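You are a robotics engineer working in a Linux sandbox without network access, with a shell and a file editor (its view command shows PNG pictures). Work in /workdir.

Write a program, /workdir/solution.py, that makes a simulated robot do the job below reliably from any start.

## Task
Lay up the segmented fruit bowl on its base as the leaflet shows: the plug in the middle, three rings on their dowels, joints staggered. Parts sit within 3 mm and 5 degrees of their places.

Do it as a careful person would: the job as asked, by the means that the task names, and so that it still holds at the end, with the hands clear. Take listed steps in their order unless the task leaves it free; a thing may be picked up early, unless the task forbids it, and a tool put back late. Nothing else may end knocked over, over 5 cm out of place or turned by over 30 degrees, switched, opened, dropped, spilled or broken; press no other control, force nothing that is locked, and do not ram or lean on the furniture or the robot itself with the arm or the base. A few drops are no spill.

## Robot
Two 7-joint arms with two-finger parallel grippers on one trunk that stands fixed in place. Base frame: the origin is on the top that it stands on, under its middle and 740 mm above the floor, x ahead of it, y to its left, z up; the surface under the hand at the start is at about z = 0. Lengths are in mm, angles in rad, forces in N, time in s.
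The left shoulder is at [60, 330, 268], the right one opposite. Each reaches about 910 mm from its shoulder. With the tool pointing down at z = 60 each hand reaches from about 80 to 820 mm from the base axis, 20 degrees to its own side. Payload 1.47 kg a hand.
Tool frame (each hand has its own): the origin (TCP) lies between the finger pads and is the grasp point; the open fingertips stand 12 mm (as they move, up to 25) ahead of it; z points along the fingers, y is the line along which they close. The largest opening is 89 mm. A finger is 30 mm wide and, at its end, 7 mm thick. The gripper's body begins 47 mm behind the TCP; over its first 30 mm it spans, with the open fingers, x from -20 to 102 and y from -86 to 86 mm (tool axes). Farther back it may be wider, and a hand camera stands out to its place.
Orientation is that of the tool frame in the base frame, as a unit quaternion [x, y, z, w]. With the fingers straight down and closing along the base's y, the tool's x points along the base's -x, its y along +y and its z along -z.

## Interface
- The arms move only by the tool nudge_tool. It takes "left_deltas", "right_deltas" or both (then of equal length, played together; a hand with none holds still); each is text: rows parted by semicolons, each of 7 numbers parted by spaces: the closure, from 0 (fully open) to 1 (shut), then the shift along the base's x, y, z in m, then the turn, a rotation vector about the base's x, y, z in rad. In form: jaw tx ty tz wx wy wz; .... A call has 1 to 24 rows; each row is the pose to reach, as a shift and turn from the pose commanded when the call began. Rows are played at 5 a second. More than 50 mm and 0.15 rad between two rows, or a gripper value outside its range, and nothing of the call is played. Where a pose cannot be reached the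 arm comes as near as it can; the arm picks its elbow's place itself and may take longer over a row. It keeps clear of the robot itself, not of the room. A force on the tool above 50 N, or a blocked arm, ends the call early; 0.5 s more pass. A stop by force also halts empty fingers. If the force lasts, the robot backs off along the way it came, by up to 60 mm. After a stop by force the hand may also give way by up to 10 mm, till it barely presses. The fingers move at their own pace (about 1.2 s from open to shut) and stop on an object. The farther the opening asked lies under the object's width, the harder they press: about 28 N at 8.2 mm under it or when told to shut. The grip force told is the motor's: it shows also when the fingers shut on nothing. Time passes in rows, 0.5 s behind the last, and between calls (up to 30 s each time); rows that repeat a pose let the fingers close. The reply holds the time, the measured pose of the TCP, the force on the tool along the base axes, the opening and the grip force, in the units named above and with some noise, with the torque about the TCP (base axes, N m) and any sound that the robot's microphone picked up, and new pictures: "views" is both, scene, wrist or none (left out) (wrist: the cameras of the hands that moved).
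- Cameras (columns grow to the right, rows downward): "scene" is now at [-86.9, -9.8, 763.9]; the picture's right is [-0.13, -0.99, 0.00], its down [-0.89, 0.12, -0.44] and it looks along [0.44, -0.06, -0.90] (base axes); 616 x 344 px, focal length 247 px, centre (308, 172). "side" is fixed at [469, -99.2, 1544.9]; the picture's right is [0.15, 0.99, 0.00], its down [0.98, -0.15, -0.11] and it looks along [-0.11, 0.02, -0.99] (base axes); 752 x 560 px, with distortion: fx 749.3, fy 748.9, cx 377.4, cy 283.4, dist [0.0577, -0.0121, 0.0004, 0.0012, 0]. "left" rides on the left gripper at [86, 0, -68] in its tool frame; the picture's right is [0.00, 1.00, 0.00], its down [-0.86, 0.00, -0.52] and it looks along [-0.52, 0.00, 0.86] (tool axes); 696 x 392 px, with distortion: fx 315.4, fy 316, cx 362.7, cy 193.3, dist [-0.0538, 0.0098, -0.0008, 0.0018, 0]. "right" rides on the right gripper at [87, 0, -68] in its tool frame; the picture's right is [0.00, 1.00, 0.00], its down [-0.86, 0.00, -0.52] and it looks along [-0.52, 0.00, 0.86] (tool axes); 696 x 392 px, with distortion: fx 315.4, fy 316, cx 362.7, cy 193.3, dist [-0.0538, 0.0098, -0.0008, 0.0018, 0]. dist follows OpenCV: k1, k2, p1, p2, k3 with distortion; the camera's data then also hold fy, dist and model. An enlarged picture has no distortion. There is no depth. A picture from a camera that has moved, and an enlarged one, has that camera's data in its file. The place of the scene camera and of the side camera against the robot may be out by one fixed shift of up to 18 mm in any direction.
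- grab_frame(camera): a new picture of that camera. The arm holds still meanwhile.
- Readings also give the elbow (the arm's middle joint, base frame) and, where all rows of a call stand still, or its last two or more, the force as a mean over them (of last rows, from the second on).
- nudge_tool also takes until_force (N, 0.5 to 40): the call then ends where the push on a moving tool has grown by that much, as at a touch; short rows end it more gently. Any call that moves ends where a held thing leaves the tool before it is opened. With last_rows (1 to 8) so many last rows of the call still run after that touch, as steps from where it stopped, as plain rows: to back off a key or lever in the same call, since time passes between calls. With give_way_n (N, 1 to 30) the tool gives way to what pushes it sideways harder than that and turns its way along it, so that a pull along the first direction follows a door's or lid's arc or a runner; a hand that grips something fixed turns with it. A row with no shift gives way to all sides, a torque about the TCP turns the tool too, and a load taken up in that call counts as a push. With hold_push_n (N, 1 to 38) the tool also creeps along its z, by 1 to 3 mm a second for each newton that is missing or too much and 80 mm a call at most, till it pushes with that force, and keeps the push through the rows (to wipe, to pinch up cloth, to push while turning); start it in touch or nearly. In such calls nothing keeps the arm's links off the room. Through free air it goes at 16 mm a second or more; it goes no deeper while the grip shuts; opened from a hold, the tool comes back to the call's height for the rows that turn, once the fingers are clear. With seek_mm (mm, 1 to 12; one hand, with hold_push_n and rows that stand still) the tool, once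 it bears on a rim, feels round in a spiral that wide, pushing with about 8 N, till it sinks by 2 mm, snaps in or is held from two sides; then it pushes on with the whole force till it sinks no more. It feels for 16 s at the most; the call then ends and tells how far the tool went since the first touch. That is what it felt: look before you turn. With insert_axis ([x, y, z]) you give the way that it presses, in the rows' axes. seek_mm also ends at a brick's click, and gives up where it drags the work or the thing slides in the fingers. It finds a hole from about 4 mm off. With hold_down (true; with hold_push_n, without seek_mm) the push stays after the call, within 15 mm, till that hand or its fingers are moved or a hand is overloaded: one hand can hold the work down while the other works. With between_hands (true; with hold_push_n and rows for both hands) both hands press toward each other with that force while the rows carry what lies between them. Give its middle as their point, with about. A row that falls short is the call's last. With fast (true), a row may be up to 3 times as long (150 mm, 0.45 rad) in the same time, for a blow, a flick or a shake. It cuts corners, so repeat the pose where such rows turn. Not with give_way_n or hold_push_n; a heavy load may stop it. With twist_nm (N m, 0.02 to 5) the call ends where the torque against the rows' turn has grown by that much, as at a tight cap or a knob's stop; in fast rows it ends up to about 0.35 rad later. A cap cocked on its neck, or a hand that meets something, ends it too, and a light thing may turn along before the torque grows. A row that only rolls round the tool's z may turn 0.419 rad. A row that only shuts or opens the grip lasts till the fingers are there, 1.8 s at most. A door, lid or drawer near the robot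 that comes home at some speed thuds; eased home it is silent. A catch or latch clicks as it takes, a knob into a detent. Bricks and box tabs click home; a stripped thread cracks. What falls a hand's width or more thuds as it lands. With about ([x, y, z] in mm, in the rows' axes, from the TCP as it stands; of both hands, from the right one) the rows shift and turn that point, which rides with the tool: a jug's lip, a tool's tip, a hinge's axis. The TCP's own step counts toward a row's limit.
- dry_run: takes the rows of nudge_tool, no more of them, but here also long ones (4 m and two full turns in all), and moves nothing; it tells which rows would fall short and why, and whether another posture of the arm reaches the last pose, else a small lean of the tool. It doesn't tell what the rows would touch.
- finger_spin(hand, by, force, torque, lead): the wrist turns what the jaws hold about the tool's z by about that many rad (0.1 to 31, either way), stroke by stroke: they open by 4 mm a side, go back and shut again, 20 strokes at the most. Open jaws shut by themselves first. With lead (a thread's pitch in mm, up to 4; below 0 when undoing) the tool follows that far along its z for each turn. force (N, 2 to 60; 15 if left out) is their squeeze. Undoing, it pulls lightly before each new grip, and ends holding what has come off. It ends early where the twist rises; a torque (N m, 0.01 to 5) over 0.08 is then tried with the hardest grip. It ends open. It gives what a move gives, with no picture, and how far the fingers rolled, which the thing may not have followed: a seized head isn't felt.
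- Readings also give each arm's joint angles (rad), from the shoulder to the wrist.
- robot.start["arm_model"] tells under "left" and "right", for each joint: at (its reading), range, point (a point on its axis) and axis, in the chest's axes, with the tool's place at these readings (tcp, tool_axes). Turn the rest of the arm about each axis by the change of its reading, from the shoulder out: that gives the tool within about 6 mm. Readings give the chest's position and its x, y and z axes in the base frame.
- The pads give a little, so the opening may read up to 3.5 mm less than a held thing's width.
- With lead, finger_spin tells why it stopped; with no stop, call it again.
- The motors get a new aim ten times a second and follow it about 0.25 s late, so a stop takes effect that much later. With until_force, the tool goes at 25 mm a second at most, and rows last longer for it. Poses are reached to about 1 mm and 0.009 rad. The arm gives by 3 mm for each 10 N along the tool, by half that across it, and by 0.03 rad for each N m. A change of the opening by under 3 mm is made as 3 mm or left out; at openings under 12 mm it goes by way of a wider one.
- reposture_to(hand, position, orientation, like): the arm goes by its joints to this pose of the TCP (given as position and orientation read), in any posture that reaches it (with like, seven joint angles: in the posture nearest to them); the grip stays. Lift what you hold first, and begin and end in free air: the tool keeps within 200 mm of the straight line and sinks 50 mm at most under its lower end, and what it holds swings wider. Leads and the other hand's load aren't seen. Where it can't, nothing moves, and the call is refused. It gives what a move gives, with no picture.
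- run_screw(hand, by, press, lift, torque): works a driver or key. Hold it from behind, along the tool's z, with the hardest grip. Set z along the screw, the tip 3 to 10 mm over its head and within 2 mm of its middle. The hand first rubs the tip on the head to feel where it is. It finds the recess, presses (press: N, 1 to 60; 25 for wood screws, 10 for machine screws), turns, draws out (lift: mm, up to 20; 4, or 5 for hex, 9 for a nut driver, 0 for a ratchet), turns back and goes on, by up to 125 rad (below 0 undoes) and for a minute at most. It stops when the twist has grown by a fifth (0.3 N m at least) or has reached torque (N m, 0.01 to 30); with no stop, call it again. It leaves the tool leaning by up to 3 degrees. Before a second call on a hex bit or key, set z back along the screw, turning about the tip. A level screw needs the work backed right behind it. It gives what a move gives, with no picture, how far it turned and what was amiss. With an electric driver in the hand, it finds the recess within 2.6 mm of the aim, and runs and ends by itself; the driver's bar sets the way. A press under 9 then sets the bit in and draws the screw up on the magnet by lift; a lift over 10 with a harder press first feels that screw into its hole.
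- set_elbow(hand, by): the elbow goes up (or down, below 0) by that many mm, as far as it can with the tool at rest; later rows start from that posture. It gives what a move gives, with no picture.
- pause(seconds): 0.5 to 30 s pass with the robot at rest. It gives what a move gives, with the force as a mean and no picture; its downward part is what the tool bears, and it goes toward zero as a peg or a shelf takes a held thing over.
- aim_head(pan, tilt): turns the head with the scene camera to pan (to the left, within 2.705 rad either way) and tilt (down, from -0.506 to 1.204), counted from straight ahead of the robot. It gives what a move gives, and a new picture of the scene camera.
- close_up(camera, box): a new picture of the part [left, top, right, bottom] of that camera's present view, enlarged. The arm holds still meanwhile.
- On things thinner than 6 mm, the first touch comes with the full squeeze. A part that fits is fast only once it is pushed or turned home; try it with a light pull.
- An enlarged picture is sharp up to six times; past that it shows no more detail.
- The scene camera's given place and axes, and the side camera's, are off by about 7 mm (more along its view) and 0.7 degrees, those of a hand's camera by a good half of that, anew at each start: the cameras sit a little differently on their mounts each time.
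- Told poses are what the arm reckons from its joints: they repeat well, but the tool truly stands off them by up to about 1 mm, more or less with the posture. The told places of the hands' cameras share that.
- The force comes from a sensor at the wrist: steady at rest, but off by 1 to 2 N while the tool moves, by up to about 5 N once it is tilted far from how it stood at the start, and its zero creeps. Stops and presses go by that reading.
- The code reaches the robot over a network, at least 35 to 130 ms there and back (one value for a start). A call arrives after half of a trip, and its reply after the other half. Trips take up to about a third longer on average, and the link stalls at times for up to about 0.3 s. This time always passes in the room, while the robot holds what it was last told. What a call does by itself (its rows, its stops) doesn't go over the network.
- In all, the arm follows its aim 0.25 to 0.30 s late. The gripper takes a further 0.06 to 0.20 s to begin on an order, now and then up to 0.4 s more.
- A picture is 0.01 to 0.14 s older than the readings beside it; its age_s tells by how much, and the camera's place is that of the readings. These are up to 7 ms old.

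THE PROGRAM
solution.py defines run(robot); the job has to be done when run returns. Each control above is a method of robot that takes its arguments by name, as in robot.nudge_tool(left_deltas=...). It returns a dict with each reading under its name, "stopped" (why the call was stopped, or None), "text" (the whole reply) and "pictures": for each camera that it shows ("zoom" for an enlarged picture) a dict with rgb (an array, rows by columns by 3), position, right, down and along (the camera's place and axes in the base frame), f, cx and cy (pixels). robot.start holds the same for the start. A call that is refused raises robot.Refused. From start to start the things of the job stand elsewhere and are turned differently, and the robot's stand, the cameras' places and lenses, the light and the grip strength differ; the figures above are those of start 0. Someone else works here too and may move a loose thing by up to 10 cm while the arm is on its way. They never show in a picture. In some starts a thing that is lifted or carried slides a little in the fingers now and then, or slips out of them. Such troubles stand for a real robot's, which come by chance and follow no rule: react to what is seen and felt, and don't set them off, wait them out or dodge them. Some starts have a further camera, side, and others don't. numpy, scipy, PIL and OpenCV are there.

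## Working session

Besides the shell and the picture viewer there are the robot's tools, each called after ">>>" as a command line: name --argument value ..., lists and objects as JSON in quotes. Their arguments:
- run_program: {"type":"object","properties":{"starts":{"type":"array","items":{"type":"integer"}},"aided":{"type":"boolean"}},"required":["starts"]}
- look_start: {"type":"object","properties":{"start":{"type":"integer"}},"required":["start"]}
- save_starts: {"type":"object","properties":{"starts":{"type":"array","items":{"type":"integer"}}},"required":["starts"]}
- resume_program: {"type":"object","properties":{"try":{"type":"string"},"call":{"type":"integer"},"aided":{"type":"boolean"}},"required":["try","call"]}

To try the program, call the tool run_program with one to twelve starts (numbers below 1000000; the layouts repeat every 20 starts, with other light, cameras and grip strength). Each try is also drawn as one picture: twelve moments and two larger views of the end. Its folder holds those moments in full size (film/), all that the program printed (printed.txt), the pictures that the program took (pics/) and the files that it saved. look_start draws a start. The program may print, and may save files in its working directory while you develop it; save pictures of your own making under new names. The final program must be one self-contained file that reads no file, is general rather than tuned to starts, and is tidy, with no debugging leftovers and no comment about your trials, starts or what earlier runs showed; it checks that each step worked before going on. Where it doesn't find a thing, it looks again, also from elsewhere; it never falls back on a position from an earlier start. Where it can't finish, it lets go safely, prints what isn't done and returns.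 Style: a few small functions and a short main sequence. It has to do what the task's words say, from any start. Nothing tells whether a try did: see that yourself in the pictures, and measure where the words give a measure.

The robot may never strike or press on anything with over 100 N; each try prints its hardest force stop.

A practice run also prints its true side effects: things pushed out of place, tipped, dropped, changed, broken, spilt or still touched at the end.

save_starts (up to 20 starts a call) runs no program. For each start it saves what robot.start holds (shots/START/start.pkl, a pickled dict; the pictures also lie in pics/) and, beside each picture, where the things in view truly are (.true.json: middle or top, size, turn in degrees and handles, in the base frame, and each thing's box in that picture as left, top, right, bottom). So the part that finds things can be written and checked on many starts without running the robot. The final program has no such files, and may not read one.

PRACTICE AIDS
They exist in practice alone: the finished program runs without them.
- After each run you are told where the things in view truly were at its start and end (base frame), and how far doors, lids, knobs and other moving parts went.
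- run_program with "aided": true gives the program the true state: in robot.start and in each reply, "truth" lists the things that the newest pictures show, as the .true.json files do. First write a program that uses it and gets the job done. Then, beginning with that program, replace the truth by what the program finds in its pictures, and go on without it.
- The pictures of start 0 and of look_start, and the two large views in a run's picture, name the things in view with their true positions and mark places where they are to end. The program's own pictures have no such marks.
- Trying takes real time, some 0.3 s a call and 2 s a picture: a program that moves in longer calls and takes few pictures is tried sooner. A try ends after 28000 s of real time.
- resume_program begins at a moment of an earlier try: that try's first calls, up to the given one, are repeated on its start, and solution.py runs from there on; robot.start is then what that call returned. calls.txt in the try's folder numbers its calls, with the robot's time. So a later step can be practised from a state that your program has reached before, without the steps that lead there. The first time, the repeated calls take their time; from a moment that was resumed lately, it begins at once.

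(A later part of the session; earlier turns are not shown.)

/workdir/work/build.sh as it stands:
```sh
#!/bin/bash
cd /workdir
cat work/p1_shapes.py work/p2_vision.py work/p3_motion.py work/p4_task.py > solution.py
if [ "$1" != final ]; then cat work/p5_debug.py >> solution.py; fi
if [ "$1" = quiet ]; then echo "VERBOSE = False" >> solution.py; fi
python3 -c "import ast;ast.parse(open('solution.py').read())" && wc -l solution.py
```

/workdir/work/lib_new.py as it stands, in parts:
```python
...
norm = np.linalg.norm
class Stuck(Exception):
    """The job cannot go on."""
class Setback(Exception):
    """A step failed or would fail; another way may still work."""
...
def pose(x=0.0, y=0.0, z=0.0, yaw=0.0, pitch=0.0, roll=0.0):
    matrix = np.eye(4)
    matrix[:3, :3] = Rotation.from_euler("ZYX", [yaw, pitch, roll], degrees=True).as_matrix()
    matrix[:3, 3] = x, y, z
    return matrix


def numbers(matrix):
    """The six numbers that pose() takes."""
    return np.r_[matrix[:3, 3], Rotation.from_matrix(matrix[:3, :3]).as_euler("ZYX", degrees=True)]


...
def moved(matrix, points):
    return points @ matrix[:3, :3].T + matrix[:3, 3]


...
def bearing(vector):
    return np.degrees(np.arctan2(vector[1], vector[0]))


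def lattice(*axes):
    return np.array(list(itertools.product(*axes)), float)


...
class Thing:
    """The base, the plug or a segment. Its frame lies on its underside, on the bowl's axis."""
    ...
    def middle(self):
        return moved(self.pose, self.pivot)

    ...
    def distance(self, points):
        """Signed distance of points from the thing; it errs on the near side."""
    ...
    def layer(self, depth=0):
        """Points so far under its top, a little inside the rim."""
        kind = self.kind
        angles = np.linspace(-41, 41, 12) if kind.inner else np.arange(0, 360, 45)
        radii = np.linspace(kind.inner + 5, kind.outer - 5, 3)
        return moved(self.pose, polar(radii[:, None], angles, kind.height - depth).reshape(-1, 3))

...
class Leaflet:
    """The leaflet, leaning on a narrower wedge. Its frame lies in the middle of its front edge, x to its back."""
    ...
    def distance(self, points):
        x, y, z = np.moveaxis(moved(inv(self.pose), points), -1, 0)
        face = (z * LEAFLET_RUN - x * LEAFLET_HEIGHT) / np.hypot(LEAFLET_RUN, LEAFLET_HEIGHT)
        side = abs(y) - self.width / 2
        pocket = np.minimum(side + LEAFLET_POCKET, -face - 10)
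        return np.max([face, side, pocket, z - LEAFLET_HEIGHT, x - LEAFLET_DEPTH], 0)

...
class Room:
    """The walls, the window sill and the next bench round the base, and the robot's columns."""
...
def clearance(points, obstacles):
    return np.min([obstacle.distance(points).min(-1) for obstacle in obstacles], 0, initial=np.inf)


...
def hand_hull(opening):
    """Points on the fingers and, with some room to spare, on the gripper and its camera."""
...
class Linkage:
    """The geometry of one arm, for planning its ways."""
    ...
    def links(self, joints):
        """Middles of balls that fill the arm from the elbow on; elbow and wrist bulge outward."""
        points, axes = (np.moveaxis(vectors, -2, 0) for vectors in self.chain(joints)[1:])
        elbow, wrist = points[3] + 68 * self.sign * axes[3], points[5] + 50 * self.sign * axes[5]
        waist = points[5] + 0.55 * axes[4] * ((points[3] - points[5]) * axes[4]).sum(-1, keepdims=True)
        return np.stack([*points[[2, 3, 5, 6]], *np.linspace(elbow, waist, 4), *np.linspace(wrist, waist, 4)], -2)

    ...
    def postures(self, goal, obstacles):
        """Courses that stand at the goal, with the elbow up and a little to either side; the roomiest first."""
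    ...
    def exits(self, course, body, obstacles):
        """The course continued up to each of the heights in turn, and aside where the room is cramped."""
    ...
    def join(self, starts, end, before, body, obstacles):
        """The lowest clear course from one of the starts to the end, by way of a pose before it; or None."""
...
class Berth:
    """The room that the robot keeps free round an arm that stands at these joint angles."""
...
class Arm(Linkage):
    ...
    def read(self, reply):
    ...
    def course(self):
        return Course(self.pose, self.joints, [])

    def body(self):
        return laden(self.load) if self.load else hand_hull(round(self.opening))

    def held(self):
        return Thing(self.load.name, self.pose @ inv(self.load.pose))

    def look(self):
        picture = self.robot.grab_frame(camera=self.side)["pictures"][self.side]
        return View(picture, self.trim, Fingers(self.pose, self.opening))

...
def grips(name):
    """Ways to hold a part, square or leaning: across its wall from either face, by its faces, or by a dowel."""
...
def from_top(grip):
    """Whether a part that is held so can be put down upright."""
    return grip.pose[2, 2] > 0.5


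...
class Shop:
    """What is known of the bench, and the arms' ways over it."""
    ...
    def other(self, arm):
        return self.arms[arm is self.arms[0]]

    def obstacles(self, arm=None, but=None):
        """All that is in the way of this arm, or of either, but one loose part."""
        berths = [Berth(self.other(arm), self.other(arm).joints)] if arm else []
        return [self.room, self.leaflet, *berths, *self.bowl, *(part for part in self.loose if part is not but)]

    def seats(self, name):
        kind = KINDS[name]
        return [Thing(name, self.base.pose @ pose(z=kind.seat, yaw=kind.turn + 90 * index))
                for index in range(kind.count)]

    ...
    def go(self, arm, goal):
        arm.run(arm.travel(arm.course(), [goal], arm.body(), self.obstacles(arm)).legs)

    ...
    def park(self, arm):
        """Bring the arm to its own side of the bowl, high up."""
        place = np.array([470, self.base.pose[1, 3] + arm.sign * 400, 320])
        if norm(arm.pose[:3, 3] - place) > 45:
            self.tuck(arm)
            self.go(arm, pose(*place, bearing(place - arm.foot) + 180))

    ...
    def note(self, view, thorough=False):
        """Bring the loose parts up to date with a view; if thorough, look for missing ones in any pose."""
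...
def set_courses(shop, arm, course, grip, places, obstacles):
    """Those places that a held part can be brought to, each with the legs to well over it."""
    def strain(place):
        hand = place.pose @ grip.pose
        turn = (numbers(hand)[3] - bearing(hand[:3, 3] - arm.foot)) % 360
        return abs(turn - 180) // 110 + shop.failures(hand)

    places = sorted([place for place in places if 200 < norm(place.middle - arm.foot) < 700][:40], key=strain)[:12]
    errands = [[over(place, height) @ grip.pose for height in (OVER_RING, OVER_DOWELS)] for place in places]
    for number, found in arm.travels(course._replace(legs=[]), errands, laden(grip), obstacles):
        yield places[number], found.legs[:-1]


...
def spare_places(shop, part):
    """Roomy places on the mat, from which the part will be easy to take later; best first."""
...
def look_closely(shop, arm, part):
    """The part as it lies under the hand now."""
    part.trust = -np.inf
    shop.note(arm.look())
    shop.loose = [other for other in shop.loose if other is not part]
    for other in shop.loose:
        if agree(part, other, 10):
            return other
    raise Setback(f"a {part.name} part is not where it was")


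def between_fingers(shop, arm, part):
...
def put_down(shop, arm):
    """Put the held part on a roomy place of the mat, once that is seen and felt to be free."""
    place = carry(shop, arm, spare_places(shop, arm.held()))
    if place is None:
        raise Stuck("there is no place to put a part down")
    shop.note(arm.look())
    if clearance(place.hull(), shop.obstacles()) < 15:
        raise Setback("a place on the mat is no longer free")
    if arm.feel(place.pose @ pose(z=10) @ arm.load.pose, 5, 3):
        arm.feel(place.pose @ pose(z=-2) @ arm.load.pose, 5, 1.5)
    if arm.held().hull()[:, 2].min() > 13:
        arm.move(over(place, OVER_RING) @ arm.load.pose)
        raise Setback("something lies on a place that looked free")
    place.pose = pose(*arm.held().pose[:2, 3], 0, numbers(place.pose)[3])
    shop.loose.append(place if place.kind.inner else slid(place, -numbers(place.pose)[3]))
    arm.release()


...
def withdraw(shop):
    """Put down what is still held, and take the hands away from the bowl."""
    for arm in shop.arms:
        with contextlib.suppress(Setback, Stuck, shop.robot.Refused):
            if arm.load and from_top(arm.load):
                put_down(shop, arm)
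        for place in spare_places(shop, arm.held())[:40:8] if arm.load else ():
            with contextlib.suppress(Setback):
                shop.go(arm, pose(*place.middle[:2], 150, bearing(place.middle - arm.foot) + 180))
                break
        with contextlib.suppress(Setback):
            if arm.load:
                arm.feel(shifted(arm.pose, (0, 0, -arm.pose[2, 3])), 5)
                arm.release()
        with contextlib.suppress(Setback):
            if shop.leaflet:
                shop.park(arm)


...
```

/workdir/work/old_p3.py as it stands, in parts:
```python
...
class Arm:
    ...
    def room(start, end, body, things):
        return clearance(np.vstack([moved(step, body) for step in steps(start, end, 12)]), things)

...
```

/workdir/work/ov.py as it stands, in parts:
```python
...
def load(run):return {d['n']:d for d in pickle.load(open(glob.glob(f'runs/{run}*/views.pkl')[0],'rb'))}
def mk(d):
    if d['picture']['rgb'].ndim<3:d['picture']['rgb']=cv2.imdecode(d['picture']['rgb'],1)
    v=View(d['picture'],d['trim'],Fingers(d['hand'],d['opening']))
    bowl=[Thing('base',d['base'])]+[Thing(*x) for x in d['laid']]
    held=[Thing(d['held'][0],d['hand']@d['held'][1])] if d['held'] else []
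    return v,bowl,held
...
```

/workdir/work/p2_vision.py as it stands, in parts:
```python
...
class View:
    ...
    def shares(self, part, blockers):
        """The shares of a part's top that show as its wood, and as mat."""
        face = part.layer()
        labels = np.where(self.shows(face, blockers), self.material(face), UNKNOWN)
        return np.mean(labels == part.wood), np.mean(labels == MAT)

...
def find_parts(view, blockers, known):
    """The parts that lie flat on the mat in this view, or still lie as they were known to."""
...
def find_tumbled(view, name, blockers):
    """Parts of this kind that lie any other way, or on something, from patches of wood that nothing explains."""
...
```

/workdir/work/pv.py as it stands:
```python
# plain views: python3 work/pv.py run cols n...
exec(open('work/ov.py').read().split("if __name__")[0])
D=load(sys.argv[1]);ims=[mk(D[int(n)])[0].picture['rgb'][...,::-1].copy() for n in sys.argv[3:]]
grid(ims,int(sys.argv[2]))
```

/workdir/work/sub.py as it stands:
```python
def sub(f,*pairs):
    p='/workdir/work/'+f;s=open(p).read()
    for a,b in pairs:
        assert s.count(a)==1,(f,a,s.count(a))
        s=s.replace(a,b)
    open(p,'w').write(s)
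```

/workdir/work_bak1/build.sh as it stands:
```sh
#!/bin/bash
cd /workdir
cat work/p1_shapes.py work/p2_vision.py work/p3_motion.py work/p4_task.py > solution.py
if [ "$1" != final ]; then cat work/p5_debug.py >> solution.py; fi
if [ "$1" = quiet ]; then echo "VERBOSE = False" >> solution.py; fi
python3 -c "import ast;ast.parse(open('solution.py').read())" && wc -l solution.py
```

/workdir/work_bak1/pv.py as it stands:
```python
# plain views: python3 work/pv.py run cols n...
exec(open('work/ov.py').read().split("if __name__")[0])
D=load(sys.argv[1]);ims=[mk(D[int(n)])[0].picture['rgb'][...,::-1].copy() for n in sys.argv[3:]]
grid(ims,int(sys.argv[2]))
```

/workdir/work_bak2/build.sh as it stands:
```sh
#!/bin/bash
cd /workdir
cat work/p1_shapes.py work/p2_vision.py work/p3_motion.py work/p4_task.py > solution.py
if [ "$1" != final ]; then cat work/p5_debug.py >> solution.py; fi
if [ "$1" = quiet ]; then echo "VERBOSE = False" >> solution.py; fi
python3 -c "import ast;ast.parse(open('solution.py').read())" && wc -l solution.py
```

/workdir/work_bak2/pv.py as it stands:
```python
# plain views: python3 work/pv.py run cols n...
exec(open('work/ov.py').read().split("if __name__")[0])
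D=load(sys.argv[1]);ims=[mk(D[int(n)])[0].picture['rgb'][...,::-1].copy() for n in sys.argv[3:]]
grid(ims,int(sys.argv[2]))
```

```bash
cd /workdir; cat > work/t_stuck.py <<'E'
exec(open('work/lib_new.py').read());import pickle,sys
np.set_printoptions(precision=1,suppress=True,linewidth=200)
start,M=pickle.load(open('runs/039_start76/moves.pkl','rb'));s=pickle.load(open('work/s76.pkl','rb'))
for m in M[-9:]:print(m[0],numbers(m[2]),'->',numbers(m[5]),m[4],m[6])
class R:pass
R.start=start;shop=Shop(R);shop.base.pose,shop.leaflet=s['base'],Leaflet(s['leaflet'],428)
shop.laid=shop.seats('plug')+shop.seats('small')+[p for p in shop.seats('medium') if norm(p.middle[:2]-(302,58))>30]
L,Rt=shop.arms
m=[m for m in M if m[0]=='left' and m[5][2,2]<0.9 and len(m[3])==3][-2];L.pose,L.joints=m[5],m[4]
g=min(grips('medium'),key=lambda g:norm(numbers(g.pose)-(75.4,16,27.7,-78,0,0)));L.load=g;L.opening=39
goal=pose(470,-293,320,bearing(np.array([470,-293,0])-Rt.foot)+180);Rt.pose,Rt.joints=goal,Rt.postures(goal,[shop.base])[0].joints
O=shop.obstacles(L);print('hand',numbers(L.pose),L.joints,'range',L.range)
print('gaps',[round(float(clearance(moved(L.pose,L.body()),[o]))) for o in O],[round(float(clearance(L.links(L.joints),[o]))-50) for o in O])
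for c in L.exits(L.course(),L.body(),O):print('exit',numbers(c.pose),c.joints,round(float(clearance(moved(c.pose,L.body()),O))))
P=spare_places(shop,L.held());print([(p.middle[:2].round().tolist()) for p in P[:40:4]])
print('found',[p.middle for p,_ in itertools.islice(set_courses(shop,L,L.course(),g,P,O),3)])
E
python3 work/t_stuck.py
```

```text
left [ 436.2  172.4  302.8 -174.9   -6.3   51.6] -> [ 435.9   82.   231.  -175.2   -6.6   52.2] [-0.3 -0.2  0.5  2.4  1.2  1.1 -0.4] True
left [ 435.9   82.   231.  -175.2   -6.6   52.2] -> [ 435.    62.4  217.3 -175.1   -6.5   51.2] [-0.2 -0.1  0.5  2.4  1.2  1.  -0.4] True
left [ 435.    62.4  217.3 -175.1   -6.5   51.2] -> [ 433.5   14.9  179.1 -175.2   -7.2   51.3] [-0.2  0.   0.6  2.4  1.3  0.8 -0.4] True
left [ 433.5   14.9  179.1 -175.2   -7.2   51.3] -> [ 434.    15.7  179.4 -175.5   -6.6   50.6] [-0.2  0.   0.6  2.4  1.3  0.8 -0.4] True
right [400.2 -24.9 189.4   0.2  -0.4  52.1] -> [400.  -25.1 189.7   0.4  -0.2  52. ] [-0.3 -0.2  0.7  2.5  1.4  0.9  2.6] True
right [400.  -25.1 189.7   0.4  -0.2  52. ] -> [ 399.2 -183.9  312.3    0.3   -0.2   52. ] [-0.5 -0.4  0.3  2.4  1.   1.5  2.7] True
left [ 434.    15.7  179.4 -175.5   -6.6   50.6] -> [ 433.3   14.6  134.3 -175.2   -7.4   51.1] [-0.1  0.1  0.6  2.4  1.4  0.7 -0.5] False
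left [ 433.3   14.6  134.3 -175.2   -7.4   51.1] -> [ 434.2   16.   134.3 -175.1   -6.9   51. ] [-0.1  0.1  0.6  2.4  1.4  0.7 -0.5] True
left [ 434.2   16.   134.3 -175.1   -6.9   51. ] -> [ 433.7   16.   189.6 -175.1   -6.9   50.9] [-0.2 -0.   0.6  2.4  1.3  0.8 -0.4] True
hand [ 434.    15.7  179.4 -175.5   -6.6   50.6] [-0.2  0.   0.6  2.4  1.3  0.8 -0.4] range [[-3.1 -2.  -3.1 -0.1 -3.1 -1.7 -3.1]
 [ 3.1  2.1  3.1  3.2  3.1  3.1  3.1]]
gaps [198, 77, 174, 70, 93, 60, 74, 74, 50, 54, 68, 30] [118, 161, 246, 160, 157, 140, 140, 140, 140, 120, 120, 120]
exit [ 434.    15.7  179.4 -175.5   -6.6   50.6] [-0.2  0.   0.6  2.4  1.3  0.8 -0.4] 30
exit [ 434.    15.7  200.  -175.5   -6.6   50.6] [-0.2 -0.1  0.6  2.4  1.3  0.9 -0.3] 50
exit [ 434.    15.7  260.  -175.5   -6.6   50.6] [-0.2 -0.2  0.6  2.3  1.2  1.  -0.2] 110
exit [ 434.    15.7  340.  -175.5   -6.6   50.6] [-0.2 -0.3  0.5  2.2  1.1  1.2 -0. ] 144
[[390.0, -133.0], [390.0, -133.0], [360.0, -133.0], [360.0, -133.0], [300.0, -103.0], [300.0, -103.0], [330.0, -133.0], [330.0, -133.0], [420.0, -163.0], [390.0, -163.0]]
found [array([ 390. , -133.3,   10. ]), array([ 360. , -133.3,   10. ]), array([ 360. , -133.3,   10. ])]
```

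```bash
cd /workdir; python3 - <<'E'
s=open('work/t_stuck.py').read()
s=s.replace("for m in M[-9:]:print(m[0],numbers(m[2]),'->',numbers(m[5]),m[4],m[6])\n","")
s=s.replace("O=shop.obstacles(L);","shop.loose=[Thing('large',pose(x,y,0,a)@pose(-80.9)) for x,y,a in ((360,275,-4),(486,551,-108),(291,-119,0),(147,-130,-175))]\nO=shop.obstacles(L);")
s=s.replace("print([(p.middle[:2].round().tolist()) for p in P[:40:4]])","print([(p.middle[:2].round().tolist(),round(float(clearance(p.middle+lattice((0,),(0,),(100,200,300)),O[2:3])))) for p in P[:40:4]])")
open('work/t_stuck.py','w').write(s)
E
python3 work/t_stuck.py | tail -2; python3 work/pv.py 039 2 11 12 13 14
```

```text
[([420.0, -163.0], 7), ([420.0, -193.0], -20), ([420.0, -163.0], 7), ([420.0, -223.0], -46), ([420.0, -223.0], -46), ([390.0, -223.0], -25), ([420.0, -253.0], -67), ([420.0, -253.0], -67), ([390.0, -253.0], -42), ([390.0, -253.0], -42)]
found []
```

View /workdir/work/a.png

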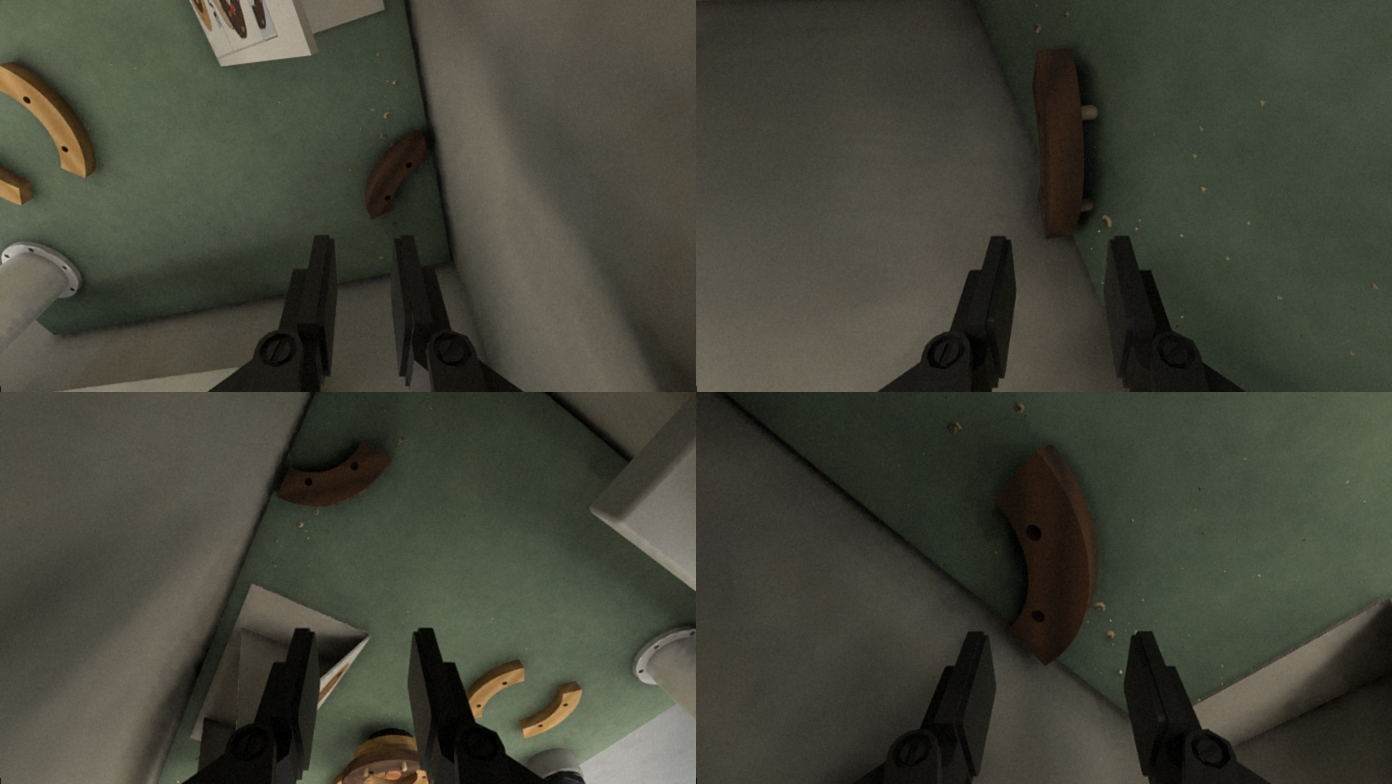

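```bash
cd /workdir; python3 - <<'E'
exec(open('/workdir/work/sub.py').read())
sub('p2_vision.py',
('''        """The shares of a part's top that show as its wood, and as mat."""
        face = part.layer()
''','''        """The shares of a part that show as its wood, and as mat."""
        face = part.layer(0 if part.flat else 10)
'''))
sub('p4_task.py',
('''    places = sorted([place for place in places if 200 < norm(place.middle - arm.foot) < 700][:40], key=strain)[:12]
''','''    def in_reach(place):
        column = place.middle + lattice((0,), (0,), (100, 200, 300))
        return 200 < norm(place.middle - arm.foot) < 700 and berth.distance(column).min() > 60

    berth = Berth(shop.other(arm), shop.other(arm).joints)
    places = sorted(itertools.islice(filter(in_reach, places), 40), key=strain)[:12]
'''),
('''    part.trust = -np.inf
    shop.note(arm.look())
''','''    view, part.trust = arm.look(), -np.inf
    shop.note(view)
'''),
('''            return other
    raise Setback(f"a {part.name} part is not where it was")
''','''            return other
    shop.note(view, thorough=True)
    raise Setback(f"a {part.name} part is not where it was")
'''),
('''    if place is None:
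        raise Stuck("there is no place to put a part down")
''','''    if place is None:
        shop.park(shop.other(arm))
        shop.park(arm)
        raise Setback("there was no way to a free place on the mat")
'''),
('''        with contextlib.suppress(Setback, Stuck, shop.robot.Refused):
            if arm.load and from_top(arm.load):
                put_down(shop, arm)
        for place in spare_places(shop, arm.held())[:40:8] if arm.load else ():
            with contextlib.suppress(Setback):
                shop.go(arm, pose(*place.middle[:2], 150, bearing(place.middle - arm.foot) + 180))
                break
''','''        with contextlib.suppress(Setback, shop.robot.Refused):
            if arm.load and from_top(arm.load):
                put_down(shop, arm)
        with contextlib.suppress(Setback, IndexError):
            if arm.load:
                shop.park(arm)
                middle = spare_places(shop, arm.held())[0].middle
                shop.go(arm, pose(*middle[:2], 150, bearing(middle - arm.foot) + 180))
'''))
E
cat work/p[1-4]_*.py > work/lib_new.py; python3 work/t_stuck.py | tail -1
cat > work/t_close.py <<'E'
exec(open('work/ov.py').read().split("if __name__")[0])
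np.set_printoptions(precision=0,suppress=True,linewidth=200)
D=load('039');known=[]
for n in (11,12,13,14):
    v,bowl,_=mk(D[n]);B=bowl+[Leaflet(D[n]['leaflet'],428)]
    show=lambda L:' | '.join('%s up%s t%.2f'%(p.middle,np.degrees(np.arccos(p.pose[2,2])).round(),p.trust) for p in L if p.name=='medium')
    odd=find_tumbled(v,'medium',B);print(n,'known:',show(find_parts(v,B,known)),' fresh:',show(find_parts(v,B,[])),' tumbled:',show(odd));known=known or odd
E
python3 work/t_close.py; work/build.sh; cat work/x7.py >> solution.py; echo "FREE_SEAT, TRAIL = (302, 58), np.array([700., -270, 0])" >> solution.py
```

```text
found [array([270. , 376.7,  10. ]), array([300. , 406.7,  10. ]), array([270. , 406.7,  10. ])]
11 known:   fresh:   tumbled: [ 681. -302.   23.] up158.0 t0.89
12 known:   fresh:   tumbled: [ 680. -300.   22.] up159.0 t1.25
13 known: [ 681. -302.   21.] up164.0 t1.01  fresh: [ 682. -302.   10.] up0.0 t0.91  tumbled: [ 681. -302.   22.] up19.0 t0.96
14 known: [ 681. -302.   22.] up160.0 t1.15  fresh:   tumbled: [ 681. -302.   22.] up160.0 t1.16
1714 solution.py
```

>>> resume_program --try "036_start76" --call 395

```text
start 76: the program ran to its end; ended at 820 s after 92 calls; force stops 0; side effects: none; picture: runs/040_start76/film.png
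truly, at the start (base frame, mm): yew plug middle [263.0, 241.0, 13.0], turned -164.0 degrees; small birch segment middle [141.0, 211.0, 16.0], turned 107.0 degrees; small birch segment middle [292.0, 467.0, 16.0], turned -1.0 degrees; small birch segment middle [280.0, -287.0, 16.0], turned -160.0 degrees; small birch segment middle [197.0, 41.0, 16.0], turned 47.0 degrees; medium walnut segment middle [172.0, 453.0, 16.0], turned -81.0 degrees; medium walnut segment middle [450.0, 245.0, 16.0], turned 0.0 degrees; medium walnut segment middle [385.0, -96.0, 16.0], turned 23.0 degrees; medium walnut segment middle [620.0, -225.0, 16.0], turned -179.0 degrees; large birch segment middle [360.0, 275.0, 10.0], turned -4.0 degrees; large birch segment middle [486.0, 551.0, 10.0], turned -108.0 degrees; large birch segment middle [291.0, -119.0, 10.0], turned 0.0 degrees; large birch segment middle [147.0, -130.0, 10.0], turned -175.0 degrees; bowl leaflet middle [623.0, 90.0, 133.0], turned -89.0 degrees
truly, at the end (base frame, mm): yew plug middle [350.0, 107.0, 55.0], turned -124.0 degrees; small birch segment middle [350.0, 51.0, 68.0], turned -90.0 degrees; small birch segment middle [294.0, 107.0, 68.0], turned -180.0 degrees; small birch segment middle [351.0, 163.0, 68.0], turned 90.0 degrees; small birch segment middle [406.0, 107.0, 68.0], turned 0.0 degrees; medium walnut segment middle [400.0, 58.0, 88.0], turned -45.0 degrees; medium walnut segment middle [302.0, 156.0, 88.0], turned 135.0 degrees; medium walnut segment middle [400.0, 156.0, 88.0], turned 45.0 degrees; medium walnut segment middle [302.0, 58.0, 88.0], turned -135.0 degrees; large birch segment middle [360.0, 275.0, 10.0], turned -4.0 degrees; large birch segment middle [486.0, 551.0,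 10.0], turned -108.0 degrees; large birch segment middle [291.0, -119.0, 10.0], turned 0.0 degrees; large birch segment middle [147.0, -130.0, 10.0], turned -175.0 degrees; rack leaflet middle [322.0, 841.0, 133.0], turned 180.0 degrees
                                                                                                                                                                                                                                                                                                                                                                                                                                                                                                                                                                                                                                                                                                                                                                                                                                                                                                                                                                                                                                                                                                                                                                                                                                                                                                                                                                                                                                                                                                                                                                                                                                                                                                                                                                                                                                                                                                                                                                                                                                                                                                                                                                                                                                                  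                                                                                                                                                                                                                                                                                         
[ 820| 181] end: laid 9 picks 2 gap -1 room right 762.8
```

```bash
cd /workdir; grep -v '^ *$' runs/040_start76/printed.txt | sed 's/  */ /g' | cut -c1-170 | head -30; work/build.sh; cat work/x7.py >> solution.py; echo "FREE_SEAT, TRAIL = (399, 58), None" >> solution.py
```

```text
[ 655| 6] note 1 2 missing ['medium', 'large'] [('large', array([ 137., -132., 11.]), 1)]
[ 663| 18] note 2 4 missing ['medium'] []
[ 708| 61] note 8 5 missing [] [('medium', array([ 713., -273., 22.]), 160)]
[ 713| 64] no choice [('medium', array([ 713., -273.]))] True 0.1s
[ 713| 67] FETCH medium [ 713. -273.] right phi 27 lean 165 w 38 open 46 pull 0 cost 4.5 roll 180 veto 0 2.3s
[ 728| 76] between 10 True 0.64 [ 0.3 0.2 -0.6]
[ 730| 77] clasp right True want 37.9 opening 38.1 view 10
[ 732| 80] HAND OVER right w 38.1 held [ 637.9 -261.8 49.1 -8.1 -19.9 179.6] grip [ 68.3 35.8 -10.8 113.4 -15.9 -178.6]
[ 732| 84] MEET right [421.3 -94.9 289.8 12.4 -50.6 40.3] grip [76.7 -9.6 31.2 78. 45. 0. ] 3.5s
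[ 759| 113] clasp left True want 37.9 opening 38.4 view 11
[ 772| 129] note 12 4 missing [] []
[ 787| 142] LAY medium [390. 437.] left phi 0 lean 0 w 38 open 52 pull 0 cost 0.0 roll 0 veto 0 0.8s
[ 799| 151] clasp left True want 37.9 opening 38.1 view 14
Not done: test over. Parts still to be laid: 0 plug, 0 small, 0 medium, 4 large.
[ 820| 181] end: laid 9 pictures 18 []
[ 820| 181] end: laid 9 picks 2 gap -1 room right 762.8
1714 solution.py
```

>>> resume_program --try "037_start76" --call 673

```text
start 76: the program ran to its end; ended at 1385 s after 91 calls; force stops 0; side effects: none; picture: runs/041_start76/film.png
truly, at the start (base frame, mm): yew plug middle [263.0, 241.0, 13.0], turned -164.0 degrees; small birch segment middle [141.0, 211.0, 16.0], turned 107.0 degrees; small birch segment middle [292.0, 467.0, 16.0], turned -1.0 degrees; small birch segment middle [280.0, -287.0, 16.0], turned -160.0 degrees; small birch segment middle [197.0, 41.0, 16.0], turned 47.0 degrees; medium walnut segment middle [172.0, 453.0, 16.0], turned -81.0 degrees; medium walnut segment middle [450.0, 245.0, 16.0], turned 0.0 degrees; medium walnut segment middle [385.0, -96.0, 16.0], turned 23.0 degrees; medium walnut segment middle [620.0, -225.0, 16.0], turned -179.0 degrees; large birch segment middle [360.0, 275.0, 10.0], turned -4.0 degrees; large birch segment middle [486.0, 551.0, 10.0], turned -108.0 degrees; large birch segment middle [291.0, -119.0, 10.0], turned 0.0 degrees; large birch segment middle [147.0, -130.0, 10.0], turned -175.0 degrees; bowl leaflet middle [623.0, 90.0, 133.0], turned -89.0 degrees
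truly, at the end (base frame, mm): yew plug middle [350.0, 107.0, 55.0], turned -125.0 degrees; small birch segment middle [350.0, 51.0, 68.0], turned -91.0 degrees; small birch segment middle [294.0, 107.0, 68.0], turned 180.0 degrees; small birch segment middle [406.0, 106.0, 68.0], turned 0.0 degrees; small birch segment middle [350.0, 163.0, 68.0], turned 90.0 degrees; medium walnut segment middle [399.0, 155.0, 88.0], turned 44.0 degrees; medium walnut segment middle [301.0, 156.0, 88.0], turned 135.0 degrees; medium walnut segment middle [301.0, 58.0, 88.0], turned -136.0 degrees; medium walnut segment middle [398.0, 57.0, 88.0], turned -46.0 degrees; large birch segment middle [360.0, 275.0, 10.0], turned -4.0 degrees; large birch segment middle [486.0, 551.0, 10.0], turned -108.0 degrees; large birch segment middle [291.0, -119.0, 10.0], turned 0.0 degrees; large birch segment middle [147.0, -130.0, 10.0], turned -175.0 degrees; rack leaflet middle [322.0, 841.0, 133.0], turned 180.0 degrees
                                                                                                                                                                                                                                                                                                                                                                                                                                                                                                                                                                                                                                                                                                                                                                                                                                                                                                                                                                                                                                                                                                                                                                                                                                                                                                                                                                                                                                        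                                                                                                                                                                                                                                                                                                                                                                                                                                                                                                                                                                                                                                                                                                                                                                                                                                                                                                                                                                                                                                                                                                  
[1385| 995] end: laid 9 picks 2 gap -1 room right 1284.8
```

```bash
cd /workdir; grep -v '^ *$' runs/041_start76/printed.txt | sed 's/  */ /g' | cut -c1-150 | head -14; cat > work/t_gap2.py <<'E'
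exec(open('work/lib_new.py').read());import pickle,sys
np.set_printoptions(precision=0,suppress=True,linewidth=200)
s=pickle.load(open('work/s76.pkl','rb'));room=Room(Thing('base',s['base']),[])
for r in ('040','041'):
    start,M=pickle.load(open(f'runs/{r}_start76/moves.pkl','rb'));A=Linkage(start,'right');best=[]
    for m in M:
        if m[0]!='right':continue
        for j,p in ((m[1],m[2]),(m[4],m[5])):
            l=A.links(j);d=room.distance(l)-50;h=moved(p,hand_hull(40));e=room.distance(h)
            best.append((round(min(d.min(),e.min())),'link' if d.min()<e.min() else 'hand',int(d.argmin()),l[d.argmin()],numbers(p)))
    print(r,min(best,key=lambda b:b[0]))
E
python3 work/t_gap2.py; mkdir -p work_bak5; cp work/p[1-5]_*.py work/build.sh work_bak5/; work/build.sh quiet
```

```text
[1242| 835] note 4 4 missing ['medium'] []
[1265| 861] note 7 5 missing [] [('medium', array([ 627., -136., 22.]), 161)]
[1270| 864] no choice [('medium', array([ 627., -136.]))] True 0.1s
[1270| 867] FETCH medium [ 627. -136.] right phi 3 lean 165 w 38 open 52 pull 30 cost 4.8 roll 180 veto 0 2.4s
[1288| 878] between 9 True 0.83 [ 0.2 0.5 -1.7]
[1290| 880] clasp right True want 37.9 opening 38.1 view 9
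[1295| 885] HAND OVER right w 38.1 held [ 584.9 -230.8 53.9 57.4 -17.5 -177.6] grip [ 75.9 4.5 -11. 89.6 -15.8 -178. ]
[1295| 888] MEET right [411.1 -96.6 260.4 15.7 -46.9 35.5] grip [ 66.8 -38.7 29.7 56. 55. -0. ] 2.6s
[1314| 907] held 10 medium [-0.4 0.7 1.5 -1. 3.5 0.1] 0.91 137
[1320| 913] clasp left True want 37.9 opening 38.1 view 10
[1336| 933] note 11 4 missing [] []
[1351| 947] LAY medium [390. 437.] left phi 0 lean 0 w 38 open 52 pull 0 cost 0.0 roll 0 veto 0 1.0s
[1363| 956] clasp left True want 37.9 opening 38.1 view 13
[1372| 967] held 14 medium [-2.8 -0.4 -5.1 1.4 -0.1 -0.3] 0.88 187
040 (-1, 'link', 8, array([ 146., -411.,  470.]), array([ 334., -247.,  387.,   12.,  -51.,   40.]))
041 (-1, 'link', 4, array([ 278., -411.,  466.]), array([ 632., -172.,   97.,  -27.,   17.,   20.]))
1715 solution.py
```

>>> run_program --starts '[78,79,80,81,82,83,85,86,87,88,96,97]'

```text
start 78: the program ran to its end; ended at 683 s after 449 calls; force stops 0; side effects: none; picture: runs/042_start78/film.png
truly, at the start (base frame, mm): yew plug middle [465.0, 129.0, 13.0], turned 51.0 degrees; small birch segment middle [212.0, 209.0, 16.0], turned -130.0 degrees; small birch segment middle [389.0, 522.0, 16.0], turned 22.0 degrees; small birch segment middle [206.0, -243.0, 16.0], turned -82.0 degrees; small birch segment middle [267.0, -95.0, 16.0], turned 171.0 degrees; medium walnut segment middle [261.0, 477.0, 16.0], turned 31.0 degrees; medium walnut segment middle [460.0, 342.0, 16.0], turned 4.0 degrees; medium walnut segment middle [371.0, -75.0, 16.0], turned 6.0 degrees; medium walnut segment middle [509.0, -299.0, 16.0], turned -74.0 degrees; large birch segment middle [382.0, 294.0, 10.0], turned 1.0 degrees; large birch segment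 middle [528.0, 471.0, 10.0], turned 79.0 degrees; large birch segment middle [138.0, -47.0, 10.0], turned 0.0 degrees; large birch segment middle [360.0, -284.0, 10.0], turned -18.0 degrees; rack leaflet middle [322.0, 841.0, 133.0], turned 180.0 degrees; bowl leaflet middle [629.0, 105.0, 133.0], turned -90.0 degrees
truly, at the end (base frame, mm): yew plug middle [350.0, 107.0, 55.0], turned 91.0 degrees; small birch segment middle [406.0, 107.0, 68.0], turned 0.0 degrees; small birch segment middle [294.0, 107.0, 68.0], turned -180.0 degrees; small birch segment middle [350.0, 163.0, 68.0], turned 90.0 degrees; small birch segment middle [351.0, 51.0, 68.0], turned -90.0 degrees; medium walnut segment middle [302.0, 58.0, 88.0], turned -134.0 degrees; medium walnut segment middle [301.0, 155.0, 88.0], turned 135.0 degrees; medium walnut segment middle [400.0, 59.0, 88.0], turned -44.0 degrees; medium walnut segment middle [399.0, 156.0, 88.0], turned 46.0 degrees; large birch segment middle [269.0, 106.0, 102.0], turned -180.0 degrees; large birch segment middle [350.0, 187.0, 102.0], turned 90.0 degrees; large birch segment middle [431.0, 107.0, 102.0], turned 0.0 degrees; large birch segment middle [351.0, 27.0, 102.0], turned -90.0 degrees; rack leaflet middle [322.0, 841.0, 133.0], turned 180.0 degrees
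                                                                                                                                                                                                                                                                                                                                                                                                                                                                                                                                                                                                                                                                                                                                                                                                                                                                                                                                                                                                                                                                                                                                                                                                                                                                                                                                                                                                                                                                                                                                                                                                                                                                                                                                                                                                                                                                                                                                                                                                                                                                                                                                                                                                                                                                                                                                                                                                                                                                                                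                                          
[ 683| 796] end: laid 13 picks 17 gap 8 room right 405.1

start 79: the program ran to its end; ended at 804 s after 540 calls; force stops 0; side effects: none; picture: runs/042_start79/film.png
truly, at the start (base frame, mm): yew plug middle [260.0, 16.0, 13.0], turned 14.0 degrees; small birch segment middle [197.0, 384.0, 16.0], turned 135.0 degrees; small birch segment middle [390.0, 520.0, 16.0], turned 84.0 degrees; small birch segment middle [119.0, -207.0, 16.0], turned 2.0 degrees; small birch segment middle [462.0, -102.0, 16.0], turned 32.0 degrees; medium walnut segment middle [210.0, 506.0, 16.0], turned 107.0 degrees; medium walnut segment middle [470.0, 278.0, 16.0], turned -1.0 degrees; medium walnut segment middle [592.0, -209.0, 16.0], turned 23.0 degrees; medium walnut segment middle [256.0, -49.0, 16.0], turned 89.0 degrees; large birch segment middle [360.0, 342.0, 10.0], turned 176.0 degrees; large birch segment middle [570.0, 442.0, 10.0], turned 7.0 degrees; large birch segment middle [151.0, 97.0, 10.0], turned -106.0 degrees; large birch segment middle [384.0, -260.0, 10.0], turned 35.0 degrees; bowl leaflet middle [629.0, 107.0, 133.0], turned -90.0 degrees
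truly, at the end (base frame, mm): yew plug middle [350.0, 107.0, 55.0], turned 95.0 degrees; small birch segment middle [350.0, 51.0, 68.0], turned -90.0 degrees; small birch segment middle [294.0, 107.0, 68.0], turned -180.0 degrees; small birch segment middle [350.0, 162.0, 68.0], turned 90.0 degrees; small birch segment middle [406.0, 107.0, 68.0], turned 0.0 degrees; medium walnut segment middle [400.0, 58.0, 88.0], turned -45.0 degrees; medium walnut segment middle [301.0, 58.0, 88.0], turned -134.0 degrees; medium walnut segment middle [399.0, 156.0, 88.0], turned 46.0 degrees; medium walnut segment middle [301.0, 155.0, 88.0], turned 135.0 degrees; large birch segment middle [269.0, 106.0, 102.0], turned -180.0 degrees; large birch segment middle [351.0, 27.0, 102.0], turned -90.0 degrees; large birch segment middle [349.0, 187.0, 102.0], turned 90.0 degrees; large birch segment middle [431.0, 107.0, 102.0], turned 0.0 degrees; rack leaflet middle [322.0, 841.0, 133.0], turned 180.0 degrees
                                                                                                                                                                                                                                                                                                                                                                                                                                                                                                                                                                                                                                                                                                                                                                                                                                                                                                                                                                                                                                                                                                                                                                                                                                                                                                                                                                                                                                         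                                                                                                                                                                                                                                                                                                                                                                                                                                                                                                                                                                                                                                                                                                                                                                                                                                                                                                                                                                                                                                                                                                
[ 804| 924] end: laid 13 picks 20 gap 12 room right 584.8

start 80: the program ran to its end; ended at 800 s after 525 calls; force stops 0; side effects: none; picture: runs/042_start80/film.png
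truly, at the start (base frame, mm): yew plug middle [212.0, -213.0, 13.0], turned -13.0 degrees; small birch segment middle [213.0, 22.0, 16.0], turned -59.0 degrees; small birch segment middle [272.0, 319.0, 16.0], turned -22.0 degrees; small birch segment middle [211.0, -404.0, 16.0], turned 179.0 degrees; small birch segment middle [552.0, -357.0, 16.0], turned 79.0 degrees; medium walnut segment middle [204.0, 180.0, 16.0], turned -117.0 degrees; medium walnut segment middle [449.0, -62.0, 16.0], turned 172.0 degrees; medium walnut segment middle [426.0, -226.0, 16.0], turned 120.0 degrees; medium walnut segment middle [558.0, -482.0, 16.0], turned 168.0 degrees; large birch segment middle [587.0, 196.0, 10.0], turned -110.0 degrees; large birch segment middle [493.0, 383.0, 10.0], turned -88.0 degrees; large birch segment middle [52.0, -179.0, 10.0], turned 23.0 degrees; large birch segment middle [397.0, -442.0, 10.0], turned 177.0 degrees; bowl leaflet middle [629.0, -93.0, 133.0], turned -90.0 degrees
truly, at the end (base frame, mm): yew plug middle [350.0, -93.0, 55.0], turned 174.0 degrees; small birch segment middle [406.0, -93.0, 68.0], turned 0.0 degrees; small birch segment middle [350.0, -38.0, 68.0], turned 90.0 degrees; small birch segment middle [294.0, -93.0, 68.0], turned -180.0 degrees; small birch segment middle [350.0, -149.0, 68.0], turned -90.0 degrees; medium walnut segment middle [400.0, -142.0, 88.0], turned -45.0 degrees; medium walnut segment middle [302.0, -143.0, 88.0], turned -135.0 degrees; medium walnut segment middle [301.0, -45.0, 88.0], turned 135.0 degrees; medium walnut segment middle [399.0, -45.0, 88.0], turned 46.0 degrees; large birch segment middle [350.0, -13.0, 102.0], turned 90.0 degrees; large birch segment middle [269.0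, -94.0, 102.0], turned -179.0 degrees; large birch segment middle [351.0, -175.0, 102.0], turned -90.0 degrees; large birch segment middle [432.0, -93.0, 102.0], turned 0.0 degrees; rack leaflet middle [322.0, 641.0, 133.0], turned 180.0 degrees
                                                                                                                                                                                                                                                                                                                                                                                                                                                                                                                                                                                                                                                                                                                                                                                                                                                                                                                                                                                                                                                                                                                                                                                                                                                                                                                                                                                                                                                                                                                                                                                                                                                                                                                                                                                                                                                                                                                                                                                                                                                                                                                                                                                                                                         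                                                                                                                                                                                                                                                                                                 
[ 800| 892] end: laid 13 picks 20 gap 5 leaf right 325.5

start 81: the program ran to its end; ended at 584 s after 402 calls; force stops 0; side effects: none; picture: runs/042_start81/film.png
truly, at the start (base frame, mm): yew plug middle [249.0, -18.0, 13.0], turned 73.0 degrees; small birch segment middle [97.0, 31.0, 16.0], turned -15.0 degrees; small birch segment middle [396.0, 213.0, 16.0], turned -10.0 degrees; small birch segment middle [271.0, -488.0, 16.0], turned 93.0 degrees; small birch segment middle [362.0, -383.0, 16.0], turned -129.0 degrees; medium walnut segment middle [296.0, 203.0, 16.0], turned 1.0 degrees; medium walnut segment middle [447.0, 15.0, 16.0], turned -8.0 degrees; medium walnut segment middle [168.0, -170.0, 16.0], turned 137.0 degrees; medium walnut segment middle [430.0, -556.0, 16.0], turned -116.0 degrees; large birch segment middle [334.0, -20.0, 10.0], turned 19.0 degrees; large birch segment middle [585.0, 175.0, 10.0], turned -119.0 degrees; large birch segment middle [206.0, -392.0, 10.0], turned 106.0 degrees; large birch segment middle [188.0, -686.0, 10.0], turned -20.0 degrees; bowl leaflet middle [609.0, -243.0, 133.0], turned -86.0 degrees
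truly, at the end (base frame, mm): yew plug middle [350.0, -193.0, 55.0], turned 113.0 degrees; small birch segment middle [350.0, -137.0, 68.0], turned 90.0 degrees; small birch segment middle [294.0, -193.0, 68.0], turned 180.0 degrees; small birch segment middle [350.0, -249.0, 68.0], turned -90.0 degrees; small birch segment middle [406.0, -193.0, 68.0], turned 0.0 degrees; medium walnut segment middle [400.0, -242.0, 88.0], turned -45.0 degrees; medium walnut segment middle [302.0, -242.0, 88.0], turned -135.0 degrees; medium walnut segment middle [302.0, -144.0, 88.0], turned 135.0 degrees; medium walnut segment middle [400.0, -144.0, 88.0], turned 45.0 degrees; large birch segment middle [432.0, -193.0, 102.0], turned 0.0 degrees; large birch segment middle [270.0, -193.0, 102.0], turned 180.0 degrees; large birch segment middle [351.0, -274.0, 102.0], turned -90.0 degrees; large birch segment middle [351.0, -113.0, 102.0], turned 90.0 degrees; bowl leaflet middle [609.0, -243.0, 133.0], turned -86.0 degrees; rack leaflet middle [322.0, 541.0, 133.0], turned 180.0 degrees
                                                                                                                                                                                                                                                                                                                                                                                                                                                                                                                                                                                                                                                                                                                                                                                                                                                                                                                                                                                                                                                                                                                                                                                                                                                                                                                                                       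                                                                                                                                                                                                                                                                                                                                                                                                                                                                                                                                                                                                                                                                                                                                                                                                                                                                                                                                                                                                                                                                                                                                                                                    
[ 584| 709] end: laid 13 picks 14 gap 5 room left 239.3

start 82: the program ran to its end; ended at 665 s after 473 calls; force stops 0; side effects: none; picture: runs/042_start82/film.png
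truly, at the start (base frame, mm): yew plug middle [159.0, 149.0, 13.0], turned 7.0 degrees; small birch segment middle [260.0, 295.0, 16.0], turned 10.0 degrees; small birch segment middle [396.0, 452.0, 16.0], turned -2.0 degrees; small birch segment middle [174.0, -202.0, 16.0], turned -129.0 degrees; small birch segment middle [584.0, -183.0, 16.0], turned 101.0 degrees; medium walnut segment middle [190.0, 496.0, 16.0], turned 127.0 degrees; medium walnut segment middle [386.0, 267.0, 16.0], turned -65.0 degrees; medium walnut segment middle [384.0, -32.0, 16.0], turned -33.0 degrees; medium walnut segment middle [534.0, -278.0, 16.0], turned 83.0 degrees; large birch segment middle [607.0, 425.0, 10.0], turned -166.0 degrees; large birch segment middle [493.0, 431.0, 10.0], turned -2.0 degrees; large birch segment middle [145.0, 5.0, 10.0], turned 12.0 degrees; large birch segment middle [367.0, -289.0, 10.0], turned 1.0 degrees; bowl leaflet middle [622.0, 94.0, 133.0], turned -89.0 degrees
truly, at the end (base frame, mm): yew plug middle [350.0, 107.0, 55.0], turned 167.0 degrees; small birch segment middle [406.0, 107.0, 68.0], turned 0.0 degrees; small birch segment middle [294.0, 107.0, 68.0], turned -180.0 degrees; small birch segment middle [351.0, 51.0, 68.0], turned -90.0 degrees; small birch segment middle [350.0, 163.0, 68.0], turned 90.0 degrees; medium walnut segment middle [400.0, 59.0, 88.0], turned -45.0 degrees; medium walnut segment middle [301.0, 155.0, 88.0], turned 135.0 degrees; medium walnut segment middle [399.0, 156.0, 88.0], turned 45.0 degrees; medium walnut segment middle [302.0, 57.0, 88.0], turned -134.0 degrees; large birch segment middle [270.0, 106.0, 102.0], turned 180.0 degrees; large birch segment middle [350.0, 187.0, 102.0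], turned 90.0 degrees; large birch segment middle [431.0, 107.0, 102.0], turned 0.0 degrees; large birch segment middle [351.0, 26.0, 102.0], turned -89.0 degrees; rack leaflet middle [322.0, 841.0, 133.0], turned 180.0 degrees
                                                                                                                                                                                                                                                                                                                                                                                                                                                                                                                                                                                                                                                                                                                                                                                                                                                                                                                                                                                                                                                                                                                                                                                                                                                                                                                                                                                                                                                                                                                                                                                                                                                                                                                                                                                                                                                                                                                                                                                                                                                                                                                                                                                                                                                           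                                                                                                                                                                                                                                                                               
[ 665| 778] end: laid 13 picks 16 gap 8 room right 392.6

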